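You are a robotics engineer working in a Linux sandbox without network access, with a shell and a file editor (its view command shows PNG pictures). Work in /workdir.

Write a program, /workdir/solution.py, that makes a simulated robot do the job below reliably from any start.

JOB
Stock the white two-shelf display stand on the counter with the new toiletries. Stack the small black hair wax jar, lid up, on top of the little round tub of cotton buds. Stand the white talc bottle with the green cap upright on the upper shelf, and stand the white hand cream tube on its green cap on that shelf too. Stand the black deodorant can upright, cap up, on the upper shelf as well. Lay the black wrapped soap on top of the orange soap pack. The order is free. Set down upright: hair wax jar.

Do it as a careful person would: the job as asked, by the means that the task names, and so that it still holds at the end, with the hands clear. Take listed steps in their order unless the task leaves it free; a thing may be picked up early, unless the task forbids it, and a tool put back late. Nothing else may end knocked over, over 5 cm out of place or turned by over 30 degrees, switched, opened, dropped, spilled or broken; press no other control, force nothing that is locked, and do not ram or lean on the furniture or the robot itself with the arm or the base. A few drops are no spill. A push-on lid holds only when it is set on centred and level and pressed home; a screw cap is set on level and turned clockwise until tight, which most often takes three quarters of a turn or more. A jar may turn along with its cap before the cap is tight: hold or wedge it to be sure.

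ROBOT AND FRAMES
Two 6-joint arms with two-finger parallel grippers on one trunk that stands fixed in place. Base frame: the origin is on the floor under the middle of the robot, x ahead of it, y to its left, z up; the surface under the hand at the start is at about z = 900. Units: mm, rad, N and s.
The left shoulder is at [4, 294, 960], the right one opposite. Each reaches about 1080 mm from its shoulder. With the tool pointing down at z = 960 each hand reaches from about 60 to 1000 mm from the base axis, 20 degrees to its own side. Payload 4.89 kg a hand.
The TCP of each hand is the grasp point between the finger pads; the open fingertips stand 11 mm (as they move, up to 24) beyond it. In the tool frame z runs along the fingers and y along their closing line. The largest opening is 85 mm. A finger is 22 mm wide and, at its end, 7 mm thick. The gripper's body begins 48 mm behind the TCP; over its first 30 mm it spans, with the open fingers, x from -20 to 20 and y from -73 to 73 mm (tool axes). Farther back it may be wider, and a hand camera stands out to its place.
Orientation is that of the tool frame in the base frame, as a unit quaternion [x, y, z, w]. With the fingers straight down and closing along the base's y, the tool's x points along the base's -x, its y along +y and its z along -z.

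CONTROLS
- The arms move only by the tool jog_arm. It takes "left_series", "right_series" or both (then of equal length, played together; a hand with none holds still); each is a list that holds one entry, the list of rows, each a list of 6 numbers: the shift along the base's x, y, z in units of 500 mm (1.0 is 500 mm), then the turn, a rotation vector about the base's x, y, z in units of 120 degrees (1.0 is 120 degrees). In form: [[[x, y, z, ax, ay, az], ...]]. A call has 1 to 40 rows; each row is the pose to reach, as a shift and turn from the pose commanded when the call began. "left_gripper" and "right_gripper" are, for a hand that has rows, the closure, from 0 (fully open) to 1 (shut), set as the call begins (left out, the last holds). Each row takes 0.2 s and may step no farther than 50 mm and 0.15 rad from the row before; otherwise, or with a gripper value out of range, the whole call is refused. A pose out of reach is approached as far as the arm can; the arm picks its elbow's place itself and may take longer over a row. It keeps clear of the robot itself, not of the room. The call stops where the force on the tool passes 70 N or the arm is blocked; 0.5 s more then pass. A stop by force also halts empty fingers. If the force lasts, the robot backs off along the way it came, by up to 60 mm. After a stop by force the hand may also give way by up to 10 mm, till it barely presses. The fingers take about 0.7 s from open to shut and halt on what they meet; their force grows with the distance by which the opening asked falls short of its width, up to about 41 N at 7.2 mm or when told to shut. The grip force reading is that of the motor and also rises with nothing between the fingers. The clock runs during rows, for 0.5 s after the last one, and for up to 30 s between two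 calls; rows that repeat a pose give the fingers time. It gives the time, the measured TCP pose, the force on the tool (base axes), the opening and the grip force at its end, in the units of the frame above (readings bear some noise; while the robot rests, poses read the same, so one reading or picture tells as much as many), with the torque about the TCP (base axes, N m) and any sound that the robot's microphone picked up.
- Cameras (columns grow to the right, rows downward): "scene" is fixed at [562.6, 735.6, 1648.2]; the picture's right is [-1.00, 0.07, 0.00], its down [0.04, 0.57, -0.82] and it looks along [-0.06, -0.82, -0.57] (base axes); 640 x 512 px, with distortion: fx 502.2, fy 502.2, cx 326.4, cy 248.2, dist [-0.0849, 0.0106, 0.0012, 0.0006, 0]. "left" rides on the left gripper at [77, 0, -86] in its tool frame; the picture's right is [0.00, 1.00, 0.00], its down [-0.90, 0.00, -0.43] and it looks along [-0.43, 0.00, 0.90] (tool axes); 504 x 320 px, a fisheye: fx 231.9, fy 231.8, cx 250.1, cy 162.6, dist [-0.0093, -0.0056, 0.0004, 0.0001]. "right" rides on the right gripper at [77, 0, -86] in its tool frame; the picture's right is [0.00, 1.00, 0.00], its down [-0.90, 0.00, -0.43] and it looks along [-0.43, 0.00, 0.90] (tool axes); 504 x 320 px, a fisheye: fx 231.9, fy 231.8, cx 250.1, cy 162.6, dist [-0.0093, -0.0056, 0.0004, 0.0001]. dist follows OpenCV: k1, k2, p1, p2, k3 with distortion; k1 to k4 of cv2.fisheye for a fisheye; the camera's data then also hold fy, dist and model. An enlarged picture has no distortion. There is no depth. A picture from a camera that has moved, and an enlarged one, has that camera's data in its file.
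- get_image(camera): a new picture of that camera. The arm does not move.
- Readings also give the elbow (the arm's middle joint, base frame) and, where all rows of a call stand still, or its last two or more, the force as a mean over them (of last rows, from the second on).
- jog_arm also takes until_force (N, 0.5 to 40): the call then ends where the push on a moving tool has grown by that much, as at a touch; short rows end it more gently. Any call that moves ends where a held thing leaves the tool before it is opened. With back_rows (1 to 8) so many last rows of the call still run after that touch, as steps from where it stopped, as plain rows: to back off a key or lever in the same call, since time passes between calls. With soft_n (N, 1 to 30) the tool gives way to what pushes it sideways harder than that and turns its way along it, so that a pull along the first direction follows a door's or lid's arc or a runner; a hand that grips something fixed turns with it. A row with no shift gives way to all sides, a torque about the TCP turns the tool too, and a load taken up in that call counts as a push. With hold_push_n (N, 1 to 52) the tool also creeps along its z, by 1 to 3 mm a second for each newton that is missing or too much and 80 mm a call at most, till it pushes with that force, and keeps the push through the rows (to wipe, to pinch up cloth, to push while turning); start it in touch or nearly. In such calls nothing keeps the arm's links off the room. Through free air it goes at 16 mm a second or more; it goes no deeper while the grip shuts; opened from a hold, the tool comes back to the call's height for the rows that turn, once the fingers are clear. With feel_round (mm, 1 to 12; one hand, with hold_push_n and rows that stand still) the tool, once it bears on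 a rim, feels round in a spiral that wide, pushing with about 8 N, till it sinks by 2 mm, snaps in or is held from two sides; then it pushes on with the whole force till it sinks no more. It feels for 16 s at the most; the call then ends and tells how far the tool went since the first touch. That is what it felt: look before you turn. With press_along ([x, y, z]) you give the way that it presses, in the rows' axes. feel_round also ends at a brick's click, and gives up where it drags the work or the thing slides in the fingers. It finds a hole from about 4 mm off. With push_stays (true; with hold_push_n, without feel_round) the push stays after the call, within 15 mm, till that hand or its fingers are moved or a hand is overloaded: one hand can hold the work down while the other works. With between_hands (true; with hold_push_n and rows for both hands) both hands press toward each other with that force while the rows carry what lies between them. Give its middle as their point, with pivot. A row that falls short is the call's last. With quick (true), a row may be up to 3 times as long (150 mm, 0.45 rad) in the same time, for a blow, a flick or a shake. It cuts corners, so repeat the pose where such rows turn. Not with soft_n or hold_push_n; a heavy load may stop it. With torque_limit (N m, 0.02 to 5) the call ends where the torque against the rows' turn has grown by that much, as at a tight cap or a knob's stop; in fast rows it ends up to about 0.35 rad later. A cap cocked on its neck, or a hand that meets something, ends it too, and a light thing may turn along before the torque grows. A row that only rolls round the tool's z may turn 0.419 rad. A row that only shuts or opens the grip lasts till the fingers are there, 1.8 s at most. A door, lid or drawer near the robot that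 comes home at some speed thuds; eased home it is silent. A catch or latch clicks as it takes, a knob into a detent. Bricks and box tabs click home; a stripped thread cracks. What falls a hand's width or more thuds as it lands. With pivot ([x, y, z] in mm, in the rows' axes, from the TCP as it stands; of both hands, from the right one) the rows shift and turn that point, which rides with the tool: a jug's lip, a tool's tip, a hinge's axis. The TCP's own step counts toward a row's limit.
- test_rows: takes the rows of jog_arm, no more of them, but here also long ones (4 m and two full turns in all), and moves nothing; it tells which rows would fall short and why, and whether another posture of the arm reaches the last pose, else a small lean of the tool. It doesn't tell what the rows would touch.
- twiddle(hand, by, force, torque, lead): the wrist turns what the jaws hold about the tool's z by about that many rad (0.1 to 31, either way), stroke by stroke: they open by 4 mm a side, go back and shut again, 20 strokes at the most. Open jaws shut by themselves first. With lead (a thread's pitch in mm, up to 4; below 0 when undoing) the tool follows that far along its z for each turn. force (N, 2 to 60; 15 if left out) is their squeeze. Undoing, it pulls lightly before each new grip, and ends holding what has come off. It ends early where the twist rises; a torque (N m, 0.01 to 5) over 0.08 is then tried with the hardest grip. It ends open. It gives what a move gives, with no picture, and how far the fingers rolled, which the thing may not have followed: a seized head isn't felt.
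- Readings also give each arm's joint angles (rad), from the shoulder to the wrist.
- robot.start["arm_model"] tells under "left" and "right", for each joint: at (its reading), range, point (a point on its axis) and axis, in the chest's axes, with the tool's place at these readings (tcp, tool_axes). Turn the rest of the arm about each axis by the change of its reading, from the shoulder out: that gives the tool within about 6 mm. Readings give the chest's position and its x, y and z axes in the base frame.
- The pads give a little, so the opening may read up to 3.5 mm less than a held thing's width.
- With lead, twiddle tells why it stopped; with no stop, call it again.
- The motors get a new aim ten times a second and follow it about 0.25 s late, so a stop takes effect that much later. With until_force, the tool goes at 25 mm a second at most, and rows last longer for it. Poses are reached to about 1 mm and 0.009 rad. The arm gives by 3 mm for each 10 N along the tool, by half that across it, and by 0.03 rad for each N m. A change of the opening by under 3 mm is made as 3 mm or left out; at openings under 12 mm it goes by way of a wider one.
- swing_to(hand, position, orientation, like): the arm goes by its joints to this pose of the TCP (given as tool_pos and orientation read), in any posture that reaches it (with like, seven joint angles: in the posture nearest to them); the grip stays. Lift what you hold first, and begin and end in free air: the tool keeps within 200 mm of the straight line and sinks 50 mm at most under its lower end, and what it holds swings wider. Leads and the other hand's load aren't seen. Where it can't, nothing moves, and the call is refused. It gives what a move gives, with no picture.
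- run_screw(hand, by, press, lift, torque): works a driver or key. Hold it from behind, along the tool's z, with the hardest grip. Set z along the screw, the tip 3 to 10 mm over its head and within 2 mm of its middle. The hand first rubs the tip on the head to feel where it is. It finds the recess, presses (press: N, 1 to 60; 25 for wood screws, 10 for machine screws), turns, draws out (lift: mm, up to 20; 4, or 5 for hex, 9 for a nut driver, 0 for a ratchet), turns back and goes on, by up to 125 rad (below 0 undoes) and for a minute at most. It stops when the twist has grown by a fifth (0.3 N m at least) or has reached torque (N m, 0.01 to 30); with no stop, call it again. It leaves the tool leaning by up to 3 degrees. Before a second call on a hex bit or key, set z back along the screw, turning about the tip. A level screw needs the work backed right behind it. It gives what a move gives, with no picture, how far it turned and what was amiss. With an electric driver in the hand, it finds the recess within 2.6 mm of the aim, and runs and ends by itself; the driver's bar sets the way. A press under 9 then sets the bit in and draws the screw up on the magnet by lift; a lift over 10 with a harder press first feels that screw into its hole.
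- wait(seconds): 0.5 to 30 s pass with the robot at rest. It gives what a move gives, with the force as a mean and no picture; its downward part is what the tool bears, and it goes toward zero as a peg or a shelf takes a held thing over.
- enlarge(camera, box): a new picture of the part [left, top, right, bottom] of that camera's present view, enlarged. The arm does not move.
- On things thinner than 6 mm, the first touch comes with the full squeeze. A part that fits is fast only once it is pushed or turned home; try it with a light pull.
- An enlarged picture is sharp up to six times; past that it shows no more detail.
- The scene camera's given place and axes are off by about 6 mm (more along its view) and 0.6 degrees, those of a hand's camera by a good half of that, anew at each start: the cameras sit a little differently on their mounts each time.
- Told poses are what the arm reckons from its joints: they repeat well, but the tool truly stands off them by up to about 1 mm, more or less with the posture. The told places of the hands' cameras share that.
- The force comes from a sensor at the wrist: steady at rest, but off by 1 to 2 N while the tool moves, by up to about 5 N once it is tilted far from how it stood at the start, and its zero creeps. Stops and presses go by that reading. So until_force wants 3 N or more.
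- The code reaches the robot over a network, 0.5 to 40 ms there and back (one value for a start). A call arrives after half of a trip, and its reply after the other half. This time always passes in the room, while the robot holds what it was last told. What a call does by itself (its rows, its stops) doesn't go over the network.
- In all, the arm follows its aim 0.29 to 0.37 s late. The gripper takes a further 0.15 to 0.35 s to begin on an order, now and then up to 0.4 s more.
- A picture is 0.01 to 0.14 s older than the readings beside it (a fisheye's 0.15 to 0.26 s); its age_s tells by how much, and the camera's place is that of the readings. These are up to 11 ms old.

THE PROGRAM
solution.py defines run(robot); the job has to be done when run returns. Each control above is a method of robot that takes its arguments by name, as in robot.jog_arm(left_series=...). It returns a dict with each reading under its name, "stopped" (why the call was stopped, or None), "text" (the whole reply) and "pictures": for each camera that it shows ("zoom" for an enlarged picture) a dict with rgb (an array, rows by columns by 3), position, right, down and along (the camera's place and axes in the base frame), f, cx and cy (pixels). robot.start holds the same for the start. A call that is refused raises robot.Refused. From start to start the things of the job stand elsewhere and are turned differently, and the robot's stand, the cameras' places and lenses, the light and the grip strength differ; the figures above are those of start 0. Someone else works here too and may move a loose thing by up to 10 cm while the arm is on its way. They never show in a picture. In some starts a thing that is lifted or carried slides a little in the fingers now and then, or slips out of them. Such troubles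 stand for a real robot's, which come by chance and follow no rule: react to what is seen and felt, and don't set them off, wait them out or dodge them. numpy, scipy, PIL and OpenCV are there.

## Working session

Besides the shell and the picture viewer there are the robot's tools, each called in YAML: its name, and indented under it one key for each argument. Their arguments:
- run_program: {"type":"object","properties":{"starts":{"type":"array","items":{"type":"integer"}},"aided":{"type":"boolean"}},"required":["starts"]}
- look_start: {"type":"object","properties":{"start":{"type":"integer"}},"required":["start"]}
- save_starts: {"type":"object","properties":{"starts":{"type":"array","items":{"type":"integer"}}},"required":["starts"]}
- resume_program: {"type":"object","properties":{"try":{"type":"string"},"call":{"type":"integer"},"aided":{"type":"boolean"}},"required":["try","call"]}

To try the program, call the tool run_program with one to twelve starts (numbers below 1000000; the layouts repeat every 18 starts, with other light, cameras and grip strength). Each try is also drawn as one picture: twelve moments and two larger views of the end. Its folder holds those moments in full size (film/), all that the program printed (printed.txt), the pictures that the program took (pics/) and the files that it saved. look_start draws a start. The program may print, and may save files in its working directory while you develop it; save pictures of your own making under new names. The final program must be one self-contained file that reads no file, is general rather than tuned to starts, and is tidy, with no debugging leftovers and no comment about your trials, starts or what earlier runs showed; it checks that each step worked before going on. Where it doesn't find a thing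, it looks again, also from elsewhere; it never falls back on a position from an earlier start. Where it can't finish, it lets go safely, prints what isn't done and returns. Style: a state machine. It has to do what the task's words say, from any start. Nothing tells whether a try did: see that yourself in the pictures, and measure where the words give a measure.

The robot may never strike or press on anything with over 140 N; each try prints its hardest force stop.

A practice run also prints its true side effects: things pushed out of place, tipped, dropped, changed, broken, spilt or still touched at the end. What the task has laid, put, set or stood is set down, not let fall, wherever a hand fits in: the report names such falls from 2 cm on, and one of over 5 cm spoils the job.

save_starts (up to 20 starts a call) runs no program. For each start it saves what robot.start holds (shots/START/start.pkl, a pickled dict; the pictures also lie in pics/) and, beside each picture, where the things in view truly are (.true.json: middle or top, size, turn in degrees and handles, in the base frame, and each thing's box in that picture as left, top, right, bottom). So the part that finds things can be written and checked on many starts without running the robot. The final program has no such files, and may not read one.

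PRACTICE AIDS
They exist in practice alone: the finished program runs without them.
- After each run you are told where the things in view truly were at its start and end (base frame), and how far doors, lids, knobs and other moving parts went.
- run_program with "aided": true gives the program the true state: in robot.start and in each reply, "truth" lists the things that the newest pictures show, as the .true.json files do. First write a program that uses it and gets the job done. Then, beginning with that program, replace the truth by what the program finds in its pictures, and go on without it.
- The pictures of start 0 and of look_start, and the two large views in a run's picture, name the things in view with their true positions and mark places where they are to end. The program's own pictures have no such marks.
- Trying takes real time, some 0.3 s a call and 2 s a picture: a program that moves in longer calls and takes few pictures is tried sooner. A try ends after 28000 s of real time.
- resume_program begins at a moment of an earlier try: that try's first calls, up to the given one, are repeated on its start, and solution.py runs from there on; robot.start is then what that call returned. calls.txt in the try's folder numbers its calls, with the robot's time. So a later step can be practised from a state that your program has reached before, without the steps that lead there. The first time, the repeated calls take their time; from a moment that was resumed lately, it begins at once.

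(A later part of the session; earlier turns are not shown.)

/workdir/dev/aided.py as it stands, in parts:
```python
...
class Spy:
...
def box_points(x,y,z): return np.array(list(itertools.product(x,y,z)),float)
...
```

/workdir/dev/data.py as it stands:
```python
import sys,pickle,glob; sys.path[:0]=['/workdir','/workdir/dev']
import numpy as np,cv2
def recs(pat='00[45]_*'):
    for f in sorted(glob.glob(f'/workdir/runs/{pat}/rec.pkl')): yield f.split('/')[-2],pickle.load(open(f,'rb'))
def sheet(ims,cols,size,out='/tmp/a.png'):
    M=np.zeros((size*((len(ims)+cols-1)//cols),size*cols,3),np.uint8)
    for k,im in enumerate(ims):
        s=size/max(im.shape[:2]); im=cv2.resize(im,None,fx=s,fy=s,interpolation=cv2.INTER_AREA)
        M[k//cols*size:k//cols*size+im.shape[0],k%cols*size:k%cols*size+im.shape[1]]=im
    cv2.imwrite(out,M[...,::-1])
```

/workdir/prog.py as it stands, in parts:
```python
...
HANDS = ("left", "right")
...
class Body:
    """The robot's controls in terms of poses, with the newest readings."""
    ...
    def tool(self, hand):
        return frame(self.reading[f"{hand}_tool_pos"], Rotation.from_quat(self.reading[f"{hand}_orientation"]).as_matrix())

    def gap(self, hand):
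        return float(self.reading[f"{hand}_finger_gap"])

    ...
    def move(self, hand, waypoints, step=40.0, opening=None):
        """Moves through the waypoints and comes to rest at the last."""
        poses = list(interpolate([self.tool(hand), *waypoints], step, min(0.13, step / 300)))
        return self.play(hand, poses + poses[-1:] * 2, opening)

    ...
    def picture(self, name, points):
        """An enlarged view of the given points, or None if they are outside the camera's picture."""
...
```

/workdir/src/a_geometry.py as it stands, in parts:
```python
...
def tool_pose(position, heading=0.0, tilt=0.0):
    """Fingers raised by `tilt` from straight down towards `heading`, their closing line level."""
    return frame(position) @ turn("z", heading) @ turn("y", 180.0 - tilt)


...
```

```bash
cd /workdir && cat > /tmp/v1.py <<'E'
import sys; sys.path[:0]=['/workdir','/workdir/dev']
from data import *
for n,r in recs('005_start20'):
    print(len(r),[ (x['tag'],x['raw'][0]) for x in r][:12])
    sheet([x['raw'][1]['rgb'] for x in r[:12]],4,420)
E
python3 /tmp/v1.py; ls start0/pics; cat start0/pics/000_left.json
```

```text
52 [('survey', 'left'), ('survey', 'left'), ('survey', 'right'), ('survey', 'right'), ('shelf', 'left'), ('shelf', 'right'), ('survey', 'scene'), ('survey', 'scene'), ('shelf', 'scene'), ('aim talc bottle', 'left'), ('between talc bottle', 'left'), ('gripped talc bottle', 'left')]
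000_left.json
000_left.png
000_right.json
000_right.png
000_scene.json
000_scene.png
{"position": [285.9, 138.0, 1485.2], "right": [0.0024, 1.0, -0.0029], "down": [0.9022, -0.0009, 0.4313], "along": [0.4313, -0.0037, -0.9022], "f": 231.9, "cx": 250.1, "cy": 162.6, "fy": 231.8, "dist": [-0.0093, -0.0056, 0.0004, 0.0001], "model": "fisheye", "age_s": 0.241}
```

View /tmp/a.png

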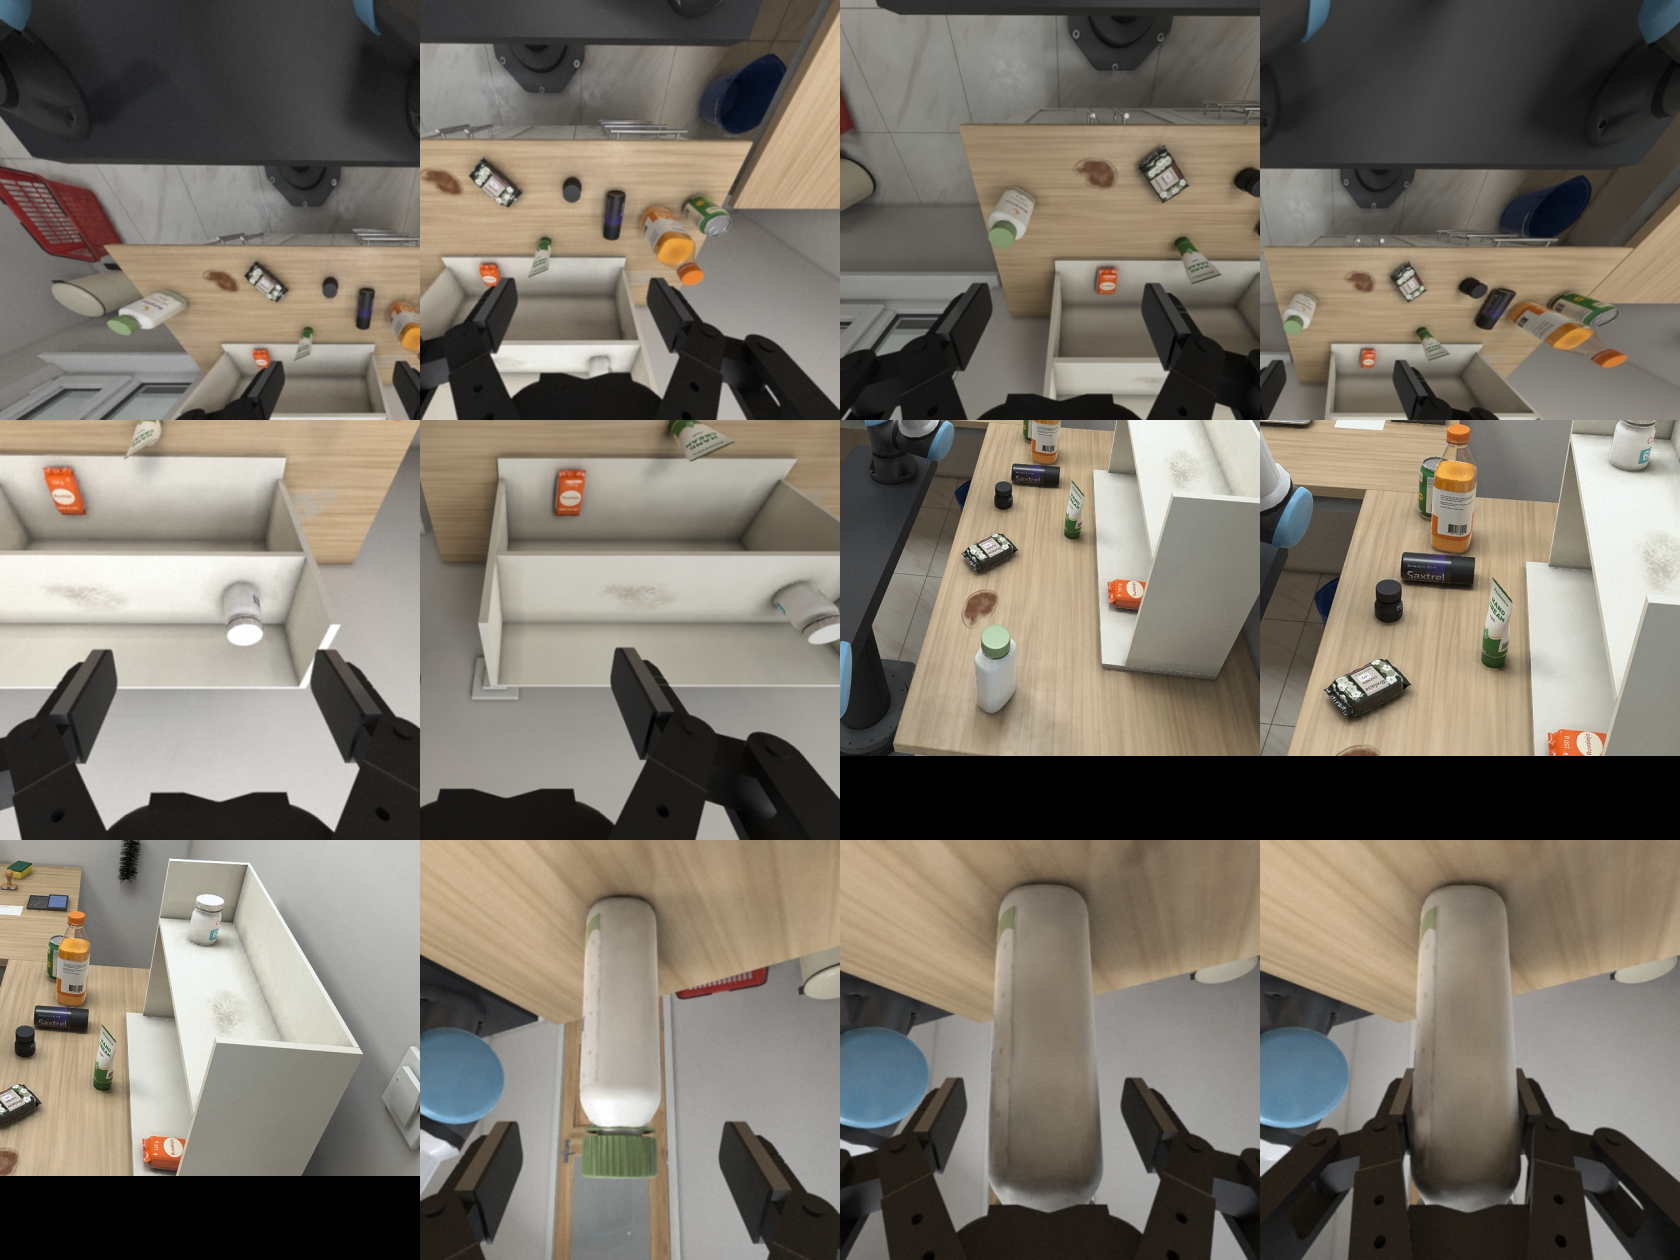

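```bash
cd /workdir && cat > /tmp/v1.py <<'E'
import sys; sys.path[:0]=['/workdir','/workdir/dev']
from data import *
for n,r in recs('005_start22'):
    s=[x for x in r if x['tag'].split()[0] in('aim','between','target','placed','hover') and x['raw'][0]!='scene']
    print([x['tag'] for x in s])
    sheet([x['raw'][1]['rgb'] for x in s],6,300)
E
python3 /tmp/v1.py; grep -H -A3 "left the tool" runs/00[45]*/log.txt | cut -c1-260 | head -60
```

```text
['aim talc bottle', 'between talc bottle', 'hover talc bottle', 'placed talc bottle', 'aim hand cream tube', 'between hand cream tube', 'aim hand cream tube', 'between hand cream tube', 'hover hand cream tube', 'placed hand cream tube', 'aim deodorant can', 'between deodorant can', 'hover deodorant can', 'placed deodorant can', 'aim hair wax jar', 'between hair wax jar', 'target cotton bud tub', 'hover hair wax jar', 'placed hair wax jar', 'aim wrapped soap', 'aim wrapped soap', 'aim wrapped soap', 'between wrapped soap', 'target orange soap pack', 'hover wrapped soap', 'placed wrapped soap']
runs/005_start22/log.txt:   stop: 42 stopped in row 14 (left hand): the held thing left the tool; the commanded pose is now the measured one
runs/005_start22/log.txt-   text: 42 heard: thud
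runs/005_start22/log.txt-  carried  t=60.0 gap 0.0 gf 32.1 F [ 1.2 -1.  -0.4] in-tool [214. -20. 174.] tilt 14 yaw 76.0 foot 897.0
runs/005_start22/log.txt-   !! call 45 wait t=61.6 hand cream tube [683.0, -85.0, 973.0] y76.0 t13 -> [668.0, -89.0, 970.0] y77.0 t1  L[688.1, -63.5, 1249.3] R[300.4, -620.3, 1379.8]
--
runs/005_start29/log.txt:   stop: 41 stopped in row 6 (right hand): the held thing left the tool; the commanded pose is now the measured one
runs/005_start29/log.txt-  carried  t=51.6 gap 18.2 gf 1.8 F [ 1.6 -0.2  3. ] in-tool [ 86.  63. 173.] tilt 91 yaw -177.0 foot 885.0
runs/005_start29/log.txt-  lost     t=53.3 gap 0.0 gf 24.0 F [ 1.3 -0.2  2.8] in-tool [ 86.  63. 173.] tilt 91 yaw -177.0 foot 885.0
runs/005_start29/log.txt-lying hand cream tube
--
runs/005_start29/log.txt:   stop: 96 stopped in row 15 (right hand): the held thing left the tool; the commanded pose is now the measured one
runs/005_start29/log.txt-   text: 96 heard: thud
runs/005_start29/log.txt-  carried  t=136.0 gap 40.3 gf 2.0 F [ 1.5 -1.6  1.8] in-tool [ 94.  28. 116.] tilt 0 yaw -42.0 foot 900.0
runs/005_start29/log.txt-  lost     t=137.7 gap 0.0 gf 25.1 F [ 1.3 -1.3  1.9] in-tool [ 94.  28. 116.] tilt 0 yaw -42.0 foot 900.0
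--
runs/005_start35/log.txt:   stop: 96 stopped in row 4 (right hand): the held thing left the tool; the commanded pose is now the measured one
runs/005_start35/log.txt-  carried  t=137.0 gap 0.0 gf 18.4 F [ 0.9 -1.   0.4] in-tool [ 90. -37.  68.] tilt 0 yaw -93.0 foot 900.0
runs/005_start35/log.txt-  lost     t=138.6 gap 0.0 gf 24.4 F [ 0.9 -0.7  0.8] in-tool [ 90. -37.  68.] tilt 0 yaw -93.0 foot 900.0
runs/005_start35/log.txt-wrapped soap right tilt 32 h 26.0 w 64.0
--
runs/005_start35/log.txt:   stop: 111 stopped in row 5 (right hand): the held thing left the tool; the commanded pose is now the measured one
runs/005_start35/log.txt-  lifted   t=152.8 gap 45.6 gf 1.8 F [ 1.  -0.6  0.3] in-tool [28. -1. 46.] tilt 0 yaw -93.0 foot 900.0
runs/005_start35/log.txt-  lost     t=154.4 gap 0.0 gf 23.3 F [ 0.8 -0.4  0.4] in-tool [28. -1. 46.] tilt 0 yaw -93.0 foot 900.0
runs/005_start35/log.txt-wrapped soap right tilt 32 h 26.0 w 64.0
```

View /tmp/a.png

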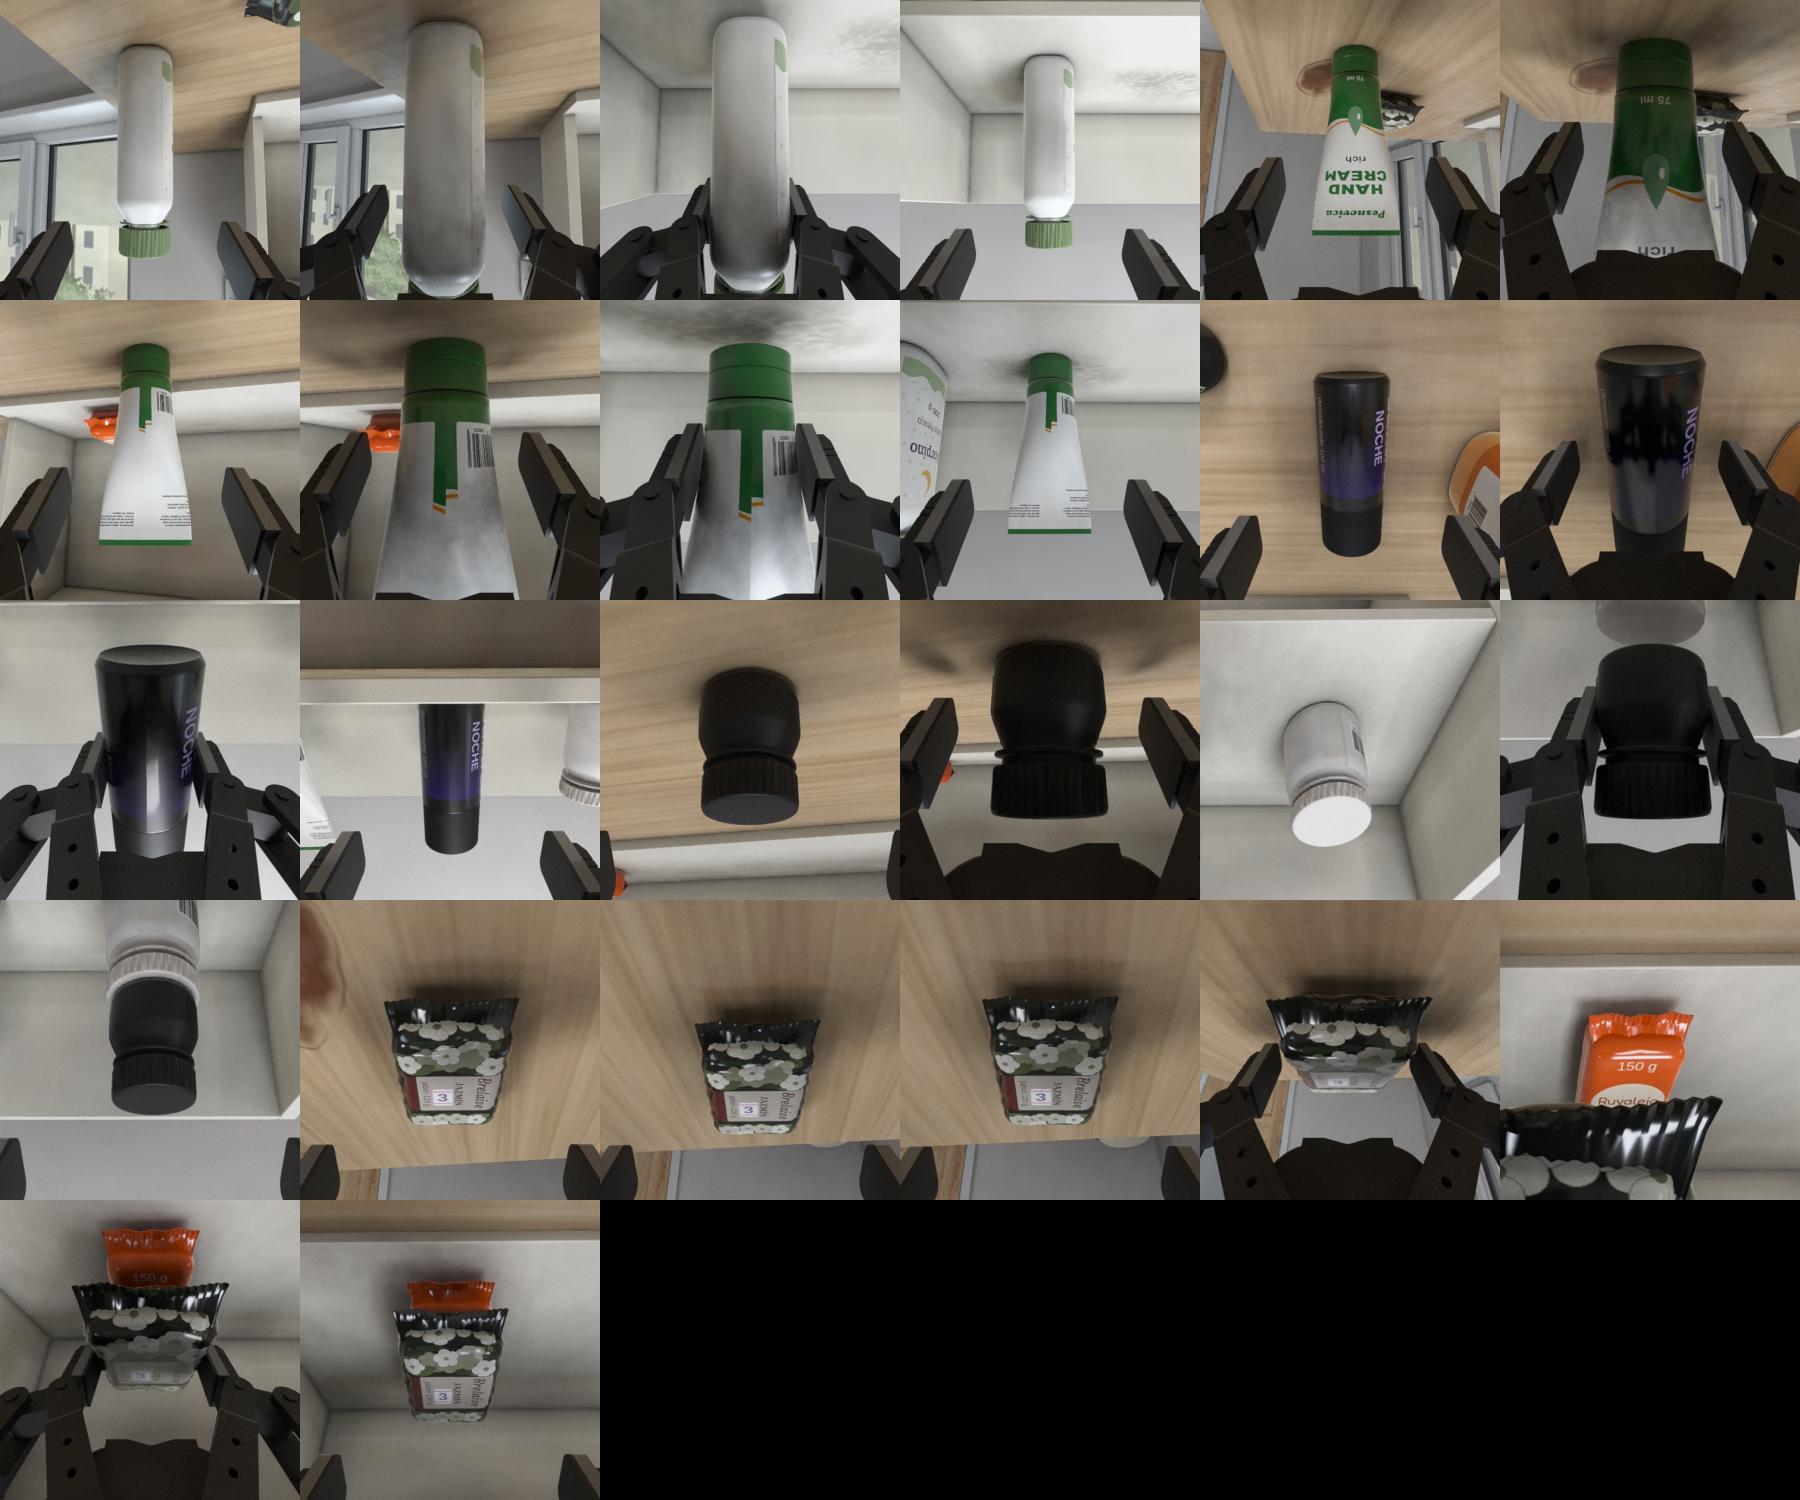

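```bash
cd /workdir && cat > dev/survey0.py <<'E'
from aided import *
def run(robot):
    spy=Spy(robot); B=Body(spy); rec=[]
    def shot(tag,cam,pts):
        v=B.picture(cam,pts)
        if v: rec.append(dict(tag=tag,raw=v.raw,truth=dict(spy.T),tools={h:B.tool(h) for h in HANDS},gaps={h:B.gap(h) for h in HANDS}))
    for h in HANDS: B.move(h,[tool_pose((520,B.arms[h].side*200,1400),0,0)])
    for h in HANDS:
        for ys in((-500,-200,80),(20,300,600)): shot('survey',h,box_points((330,560,800),ys,(900,950)))
    for h in HANDS: B.move(h,[tool_pose((560,B.arms[h].side*200,1450),0,22)])
    for h in HANDS:
        for ys in((-300,80),(20,400)): shot('shelf',h,box_points((700,960),ys,(1174,1300)))
    for x in rec: x['truth']=dict(spy.T)
    pickle.dump(rec,open('rec.pkl','wb'))
E
cat > solution.py <<'E'
import sys; sys.path[:0]=['/workdir','/workdir/dev']
from survey0 import run
E
```

```text
(no output)
```

run_program:
  starts: [36,38,39,41,42,44,45,47,49,52]
  aided: true

```text
start 36: the program ran to its end; ended at 8 s after 12 calls; force stops 0; side effects: none; picture: runs/007_start36/film.png
truly, at the start (base frame, mm): hair wax jar middle [438.0, 130.0, 928.0], turned 90.0 degrees; cotton bud tub middle [786.0, 200.0, 1215.0], turned 90.0 degrees; talc bottle middle [371.0, -420.0, 981.0], turned -10.0 degrees; upper display shelf top [786.0, 0.0, 1174.0], turned 0.0 degrees; hand cream tube middle [575.0, 32.0, 970.0], turned -167.0 degrees; deodorant can middle [506.0, 240.0, 924.0], turned 90.0 degrees; wrapped soap middle [541.0, -137.0, 917.0], turned 38.0 degrees; laundry soap pack middle [736.0, -150.0, 929.0], turned 90.0 degrees; lid middle [530.0, 360.0, 1129.0], turned -100.0 degrees; talc cap middle [371.0, -420.0, 1055.0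], turned -10.0 degrees; cotton bud lid middle [786.0, 200.0, 1253.0], turned 90.0 degrees; hair wax lid middle [438.0, 130.0, 951.0], turned 90.0 degrees
truly, at the end (base frame, mm): hair wax jar middle [438.0, 130.0, 928.0], turned 90.0 degrees; cotton bud tub middle [786.0, 200.0, 1215.0], turned 90.0 degrees; talc bottle middle [371.0, -420.0, 981.0], turned -10.0 degrees; upper display shelf top [786.0, 0.0, 1174.0], turned 0.0 degrees; hand cream tube middle [575.0, 32.0, 970.0], turned -167.0 degrees; deodorant can middle [506.0, 240.0, 924.0], turned 90.0 degrees; wrapped soap middle [541.0, -137.0, 917.0], turned 38.0 degrees; laundry soap pack middle [736.0, -150.0, 929.0], turned 90.0 degrees; cotton bud lid middle [786.0, 200.0, 1253.0], turned 90.0 degrees; lid middle [530.0, 360.0, 1129.0], turned -100.0 degrees; light switch rocker middle [938.0, -300.0, 1243.0], turned to 7.0 degrees (shut -7.0, open 7.0)
truly, parts that move: light switch rocker turns from -7 (shut) to 7 (open) degrees: 7 at the start, 7 to 7 on the way, 7 at the end

start 38: the program ran to its end; ended at 8 s after 12 calls; force stops 0; side effects: none; picture: runs/007_start38/film.png
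truly, at the start (base frame, mm): hair wax jar middle [438.0, 180.0, 928.0], turned 90.0 degrees; cotton bud tub middle [786.0, 250.0, 1215.0], turned 90.0 degrees; talc bottle middle [489.0, -323.0, 981.0], turned -123.0 degrees; upper display shelf top [786.0, 50.0, 1174.0], turned 0.0 degrees; hand cream tube middle [614.0, 93.0, 970.0], turned -62.0 degrees; deodorant can middle [506.0, 290.0, 924.0], turned 90.0 degrees; wrapped soap middle [431.0, -6.0, 917.0], turned -48.0 degrees; laundry soap pack middle [736.0, -100.0, 929.0], turned 90.0 degrees; talc cap middle [489.0, -323.0, 1055.0], turned -123.0 degrees; lid middle [530.0, 410.0, 1129.0], turned -100.0 degrees
truly, at the end (base frame, mm): hair wax jar middle [438.0, 180.0, 928.0], turned 90.0 degrees; cotton bud tub middle [786.0, 250.0, 1215.0], turned 90.0 degrees; talc bottle middle [489.0, -323.0, 981.0], turned -123.0 degrees; upper display shelf top [786.0, 50.0, 1174.0], turned 0.0 degrees; hand cream tube middle [614.0, 93.0, 970.0], turned -62.0 degrees; deodorant can middle [506.0, 290.0, 924.0], turned 90.0 degrees; wrapped soap middle [431.0, -6.0, 917.0], turned -48.0 degrees; laundry soap pack middle [736.0, -100.0, 929.0], turned 90.0 degrees; cotton bud lid middle [786.0, 250.0, 1253.0], turned 90.0 degrees; lid middle [530.0, 410.0, 1129.0], turned -100.0 degrees; talc cap middle [489.0, -323.0, 1055.0], turned -123.0 degrees; light switch rocker middle [938.0, -250.0, 1243.0], turned to 7.0 degrees (shut -7.0, open 7.0)
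truly, parts that move: light switch rocker turns from -7 (shut) to 7 (open) degrees: 7 at the start, 7 to 7 on the way, 7 at the end

start 39: the program ran to its end; ended at 8 s after 12 calls; force stops 0; side effects: none; picture: runs/007_start39/film.png
truly, at the start (base frame, mm): hair wax jar middle [488.0, 130.0, 928.0], turned 90.0 degrees; cotton bud tub middle [836.0, 200.0, 1215.0], turned 90.0 degrees; talc bottle middle [454.0, -131.0, 981.0], turned 84.0 degrees; upper display shelf top [836.0, 0.0, 1174.0], turned 0.0 degrees; hand cream tube middle [541.0, 55.0, 970.0], turned -81.0 degrees; deodorant can middle [556.0, 240.0, 924.0], turned 90.0 degrees; wrapped soap middle [577.0, -108.0, 917.0], turned -87.0 degrees; laundry soap pack middle [786.0, -150.0, 929.0], turned 90.0 degrees; talc cap middle [454.0, -131.0, 1055.0], turned 84.0 degrees; lid middle [580.0, 360.0, 1129.0], turned -100.0 degrees
truly, at the end (base frame, mm): hair wax jar middle [488.0, 130.0, 928.0], turned 90.0 degrees; cotton bud tub middle [836.0, 200.0, 1215.0], turned 90.0 degrees; talc bottle middle [454.0, -131.0, 981.0], turned 84.0 degrees; upper display shelf top [836.0, 0.0, 1174.0], turned 0.0 degrees; hand cream tube middle [541.0, 55.0, 970.0], turned -81.0 degrees; deodorant can middle [556.0, 240.0, 924.0], turned 90.0 degrees; wrapped soap middle [577.0, -108.0, 917.0], turned -87.0 degrees; laundry soap pack middle [786.0, -150.0, 929.0], turned 90.0 degrees; cotton bud lid middle [836.0, 200.0, 1253.0], turned 90.0 degrees; lid middle [580.0, 360.0, 1129.0], turned -100.0 degrees; talc cap middle [454.0, -131.0, 1055.0], turned 84.0 degrees

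start 41: the program ran to its end; ended at 8 s after 12 calls; force stops 0; side effects: none; picture: runs/007_start41/film.png
truly, at the start (base frame, mm): hair wax jar middle [438.0, 130.0, 928.0], turned 90.0 degrees; cotton bud tub middle [786.0, 200.0, 1215.0], turned 90.0 degrees; talc bottle middle [471.0, -21.0, 981.0], turned 38.0 degrees; upper display shelf top [786.0, 0.0, 1174.0], turned 0.0 degrees; hand cream tube middle [538.0, 77.0, 970.0], turned 135.0 degrees; deodorant can middle [506.0, 240.0, 924.0], turned 90.0 degrees; wrapped soap middle [474.0, -208.0, 917.0], turned 177.0 degrees; laundry soap pack middle [736.0, -150.0, 929.0], turned 90.0 degrees; talc cap middle [471.0, -21.0, 1055.0], turned 38.0 degrees; lid middle [530.0, 360.0, 1129.0], turned -100.0 degrees
truly, at the end (base frame, mm): hair wax jar middle [438.0, 130.0, 928.0], turned 90.0 degrees; cotton bud tub middle [786.0, 200.0, 1215.0], turned 90.0 degrees; talc bottle middle [471.0, -21.0, 981.0], turned 38.0 degrees; upper display shelf top [786.0, 0.0, 1174.0], turned 0.0 degrees; hand cream tube middle [538.0, 77.0, 970.0], turned 135.0 degrees; deodorant can middle [506.0, 240.0, 924.0], turned 90.0 degrees; wrapped soap middle [474.0, -208.0, 917.0], turned 177.0 degrees; laundry soap pack middle [736.0, -150.0, 929.0], turned 90.0 degrees; cotton bud lid middle [786.0, 200.0, 1253.0], turned 90.0 degrees; lid middle [530.0, 360.0, 1129.0], turned -100.0 degrees; talc cap middle [471.0, -21.0, 1055.0], turned 38.0 degrees; light switch rocker middle [938.0, -300.0, 1243.0], turned to 7.0 degrees (shut -7.0, open 7.0)
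truly, parts that move: light switch rocker turns from -7 (shut) to 7 (open) degrees: 7 at the start, 7 to 7 on the way, 7 at the end

start 42: the program ran to its end; ended at 8 s after 12 calls; force stops 0; side effects: none; picture: runs/007_start42/film.png
truly, at the start (base frame, mm): hair wax jar middle [488.0, 130.0, 928.0], turned 90.0 degrees; cotton bud tub middle [836.0, 200.0, 1215.0], turned 90.0 degrees; talc bottle middle [449.0, -5.0, 981.0], turned -82.0 degrees; upper display shelf top [836.0, 0.0, 1174.0], turned 0.0 degrees; hand cream tube middle [592.0, 137.0, 970.0], turned 130.0 degrees; deodorant can middle [556.0, 240.0, 924.0], turned 90.0 degrees; wrapped soap middle [594.0, -70.0, 917.0], turned -33.0 degrees; laundry soap pack middle [786.0, -150.0, 929.0], turned 90.0 degrees; talc cap middle [449.0, -5.0, 1055.0], turned -82.0 degrees; lid middle [580.0, 360.0, 1129.0], turned -100.0 degrees
truly, at the end (base frame, mm): hair wax jar middle [488.0, 130.0, 928.0], turned 90.0 degrees; cotton bud tub middle [836.0, 200.0, 1215.0], turned 90.0 degrees; talc bottle middle [449.0, -5.0, 981.0], turned -82.0 degrees; upper display shelf top [836.0, 0.0, 1174.0], turned 0.0 degrees; hand cream tube middle [592.0, 137.0, 970.0], turned 130.0 degrees; deodorant can middle [556.0, 240.0, 924.0], turned 90.0 degrees; wrapped soap middle [594.0, -70.0, 917.0], turned -33.0 degrees; laundry soap pack middle [786.0, -150.0, 929.0], turned 90.0 degrees; cotton bud lid middle [836.0, 200.0, 1253.0], turned 90.0 degrees; lid middle [580.0, 360.0, 1129.0], turned -100.0 degrees; talc cap middle [449.0, -5.0, 1055.0], turned -82.0 degrees

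start 44: the program ran to its end; ended at 8 s after 12 calls; force stops 0; side effects: none; picture: runs/007_start44/film.png
truly, at the start (base frame, mm): hair wax jar middle [488.0, 130.0, 928.0], turned 90.0 degrees; cotton bud tub middle [836.0, 200.0, 1215.0], turned 90.0 degrees; talc bottle middle [653.0, -97.0, 981.0], turned -50.0 degrees; upper display shelf top [836.0, 0.0, 1174.0], turned 0.0 degrees; hand cream tube middle [414.0, 52.0, 970.0], turned -128.0 degrees; deodorant can middle [556.0, 240.0, 924.0], turned 90.0 degrees; wrapped soap middle [433.0, -231.0, 917.0], turned 15.0 degrees; laundry soap pack middle [786.0, -150.0, 929.0], turned 90.0 degrees; lid middle [580.0, 360.0, 1129.0], turned -100.0 degrees; talc cap middle [653.0, -97.0, 1055.0], turned -50.0 degrees
truly, at the end (base frame, mm): hair wax jar middle [488.0, 130.0, 928.0], turned 90.0 degrees; cotton bud tub middle [836.0, 200.0, 1215.0], turned 90.0 degrees; talc bottle middle [653.0, -97.0, 981.0], turned -50.0 degrees; upper display shelf top [836.0, 0.0, 1174.0], turned 0.0 degrees; hand cream tube middle [414.0, 52.0, 970.0], turned -128.0 degrees; deodorant can middle [556.0, 240.0, 924.0], turned 90.0 degrees; wrapped soap middle [433.0, -231.0, 917.0], turned 15.0 degrees; laundry soap pack middle [786.0, -150.0, 929.0], turned 90.0 degrees; cotton bud lid middle [836.0, 200.0, 1253.0], turned 90.0 degrees; lid middle [580.0, 360.0, 1129.0], turned -100.0 degrees; talc cap middle [653.0, -97.0, 1055.0], turned -50.0 degrees

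start 45: the program ran to its end; ended at 8 s after 12 calls; force stops 0; side effects: none; picture: runs/007_start45/film.png
truly, at the start (base frame, mm): hair wax jar middle [488.0, 230.0, 928.0], turned 90.0 degrees; cotton bud tub middle [836.0, 300.0, 1215.0], turned 90.0 degrees; talc bottle middle [557.0, -329.0, 981.0], turned -2.0 degrees; upper display shelf top [836.0, 100.0, 1174.0], turned 0.0 degrees; hand cream tube middle [547.0, 216.0, 970.0], turned -94.0 degrees; deodorant can middle [556.0, 340.0, 924.0], turned 90.0 degrees; wrapped soap middle [470.0, -90.0, 917.0], turned -169.0 degrees; laundry soap pack middle [786.0, -50.0, 929.0], turned 90.0 degrees
truly, at the end (base frame, mm): hair wax jar middle [488.0, 230.0, 928.0], turned 90.0 degrees; cotton bud tub middle [836.0, 300.0, 1215.0], turned 90.0 degrees; talc bottle middle [557.0, -329.0, 981.0], turned -2.0 degrees; upper display shelf top [836.0, 100.0, 1174.0], turned 0.0 degrees; hand cream tube middle [547.0, 216.0, 970.0], turned -94.0 degrees; deodorant can middle [556.0, 340.0, 924.0], turned 90.0 degrees; wrapped soap middle [470.0, -90.0, 917.0], turned -169.0 degrees; laundry soap pack middle [786.0, -50.0, 929.0], turned 90.0 degrees; cotton bud lid middle [836.0, 300.0, 1253.0], turned 90.0 degrees; talc cap middle [557.0, -329.0, 1055.0], turned -2.0 degrees; lid middle [580.0, 460.0, 1129.0], turned -100.0 degrees

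start 47: the program ran to its end; ended at 8 s after 12 calls; force stops 0; side effects: none; picture: runs/007_start47/film.png
truly, at the start (base frame, mm): hair wax jar middle [538.0, 180.0, 928.0], turned 90.0 degrees; cotton bud tub middle [886.0, 250.0, 1215.0], turned 90.0 degrees; talc bottle middle [675.0, -304.0, 981.0], turned -51.0 degrees; upper display shelf top [886.0, 50.0, 1174.0], turned 0.0 degrees; hand cream tube middle [507.0, 27.0, 970.0], turned -6.0 degrees; deodorant can middle [606.0, 290.0, 924.0], turned 90.0 degrees; wrapped soap middle [653.0, 128.0, 917.0], turned 13.0 degrees; laundry soap pack middle [836.0, -100.0, 929.0], turned 90.0 degrees
truly, at the end (base frame, mm): hair wax jar middle [538.0, 180.0, 928.0], turned 90.0 degrees; cotton bud tub middle [886.0, 250.0, 1215.0], turned 90.0 degrees; talc bottle middle [675.0, -304.0, 981.0], turned -51.0 degrees; upper display shelf top [886.0, 50.0, 1174.0], turned 0.0 degrees; hand cream tube middle [507.0, 27.0, 970.0], turned -6.0 degrees; deodorant can middle [606.0, 290.0, 924.0], turned 90.0 degrees; wrapped soap middle [653.0, 128.0, 917.0], turned 13.0 degrees; laundry soap pack middle [836.0, -100.0, 929.0], turned 90.0 degrees; cotton bud lid middle [886.0, 250.0, 1253.0], turned 90.0 degrees; lid middle [630.0, 410.0, 1129.0], turned -100.0 degrees; talc cap middle [675.0, -304.0, 1055.0], turned -51.0 degrees

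start 49: the program ran to its end; ended at 8 s after 12 calls; force stops 0; side effects: none; picture: runs/007_start49/film.png
truly, at the start (base frame, mm): hair wax jar middle [488.0, 130.0, 928.0], turned 90.0 degrees; cotton bud tub middle [836.0, 200.0, 1215.0], turned 90.0 degrees; talc bottle middle [482.0, -60.0, 981.0], turned 8.0 degrees; upper display shelf top [836.0, 0.0, 1174.0], turned 0.0 degrees; hand cream tube middle [662.0, 128.0, 970.0], turned -36.0 degrees; deodorant can middle [556.0, 240.0, 924.0], turned 90.0 degrees; wrapped soap middle [505.0, 20.0, 917.0], turned -90.0 degrees; laundry soap pack middle [786.0, -150.0, 929.0], turned 90.0 degrees; talc cap middle [482.0, -60.0, 1055.0], turned 8.0 degrees; lid middle [580.0, 360.0, 1129.0], turned -100.0 degrees
truly, at the end (base frame, mm): hair wax jar middle [488.0, 130.0, 928.0], turned 90.0 degrees; cotton bud tub middle [836.0, 200.0, 1215.0], turned 90.0 degrees; talc bottle middle [482.0, -60.0, 981.0], turned 8.0 degrees; upper display shelf top [836.0, 0.0, 1174.0], turned 0.0 degrees; hand cream tube middle [662.0, 128.0, 970.0], turned -36.0 degrees; deodorant can middle [556.0, 240.0, 924.0], turned 90.0 degrees; wrapped soap middle [505.0, 20.0, 917.0], turned -90.0 degrees; laundry soap pack middle [786.0, -150.0, 929.0], turned 90.0 degrees; cotton bud lid middle [836.0, 200.0, 1253.0], turned 90.0 degrees; lid middle [580.0, 360.0, 1129.0], turned -100.0 degrees; talc cap middle [482.0, -60.0, 1055.0], turned 8.0 degrees

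start 52: the program ran to its end; ended at 8 s after 12 calls; force stops 0; side effects: none; picture: runs/007_start52/film.png
truly, at the start (base frame, mm): hair wax jar middle [488.0, 130.0, 928.0], turned 90.0 degrees; cotton bud tub middle [836.0, 200.0, 1215.0], turned 90.0 degrees; talc bottle middle [561.0, -208.0, 981.0], turned -144.0 degrees; upper display shelf top [836.0, 0.0, 1174.0], turned 0.0 degrees; hand cream tube middle [440.0, -29.0, 970.0], turned 76.0 degrees; deodorant can middle [556.0, 240.0, 924.0], turned 90.0 degrees; wrapped soap middle [601.0, 3.0, 917.0], turned 134.0 degrees; laundry soap pack middle [786.0, -150.0, 929.0], turned 90.0 degrees; talc cap middle [561.0, -208.0, 1055.0], turned -144.0 degrees; lid middle [580.0, 360.0, 1129.0], turned -100.0 degrees
truly, at the end (base frame, mm): hair wax jar middle [488.0, 130.0, 928.0], turned 90.0 degrees; cotton bud tub middle [836.0, 200.0, 1215.0], turned 90.0 degrees; talc bottle middle [561.0, -208.0, 981.0], turned -144.0 degrees; upper display shelf top [836.0, 0.0, 1174.0], turned 0.0 degrees; hand cream tube middle [440.0, -29.0, 970.0], turned 76.0 degrees; deodorant can middle [556.0, 240.0, 924.0], turned 90.0 degrees; wrapped soap middle [601.0, 3.0, 917.0], turned 134.0 degrees; laundry soap pack middle [786.0, -150.0, 929.0], turned 90.0 degrees; cotton bud lid middle [836.0, 200.0, 1253.0], turned 90.0 degrees; lid middle [580.0, 360.0, 1129.0], turned -100.0 degrees; talc cap middle [561.0, -208.0, 1055.0], turned -144.0 degrees
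```

```bash
cd /workdir
cat > /tmp/v1.py <<'E'
import sys; sys.path[:0]=['/workdir','/workdir/dev']
from data import *
ims=[]
for n,r in recs('007_start[34][67]'):
    print([round(x['raw'][1]['f']) for x in r]); ims+=[x['raw'][1]['rgb'] for x in r]
sheet(ims,4,420)
E
python3 /tmp/v1.py
```

```text
[212, 338, 340, 211, 300, 377, 375, 341]
[212, 336, 339, 211, 300, 379, 371, 340]
```

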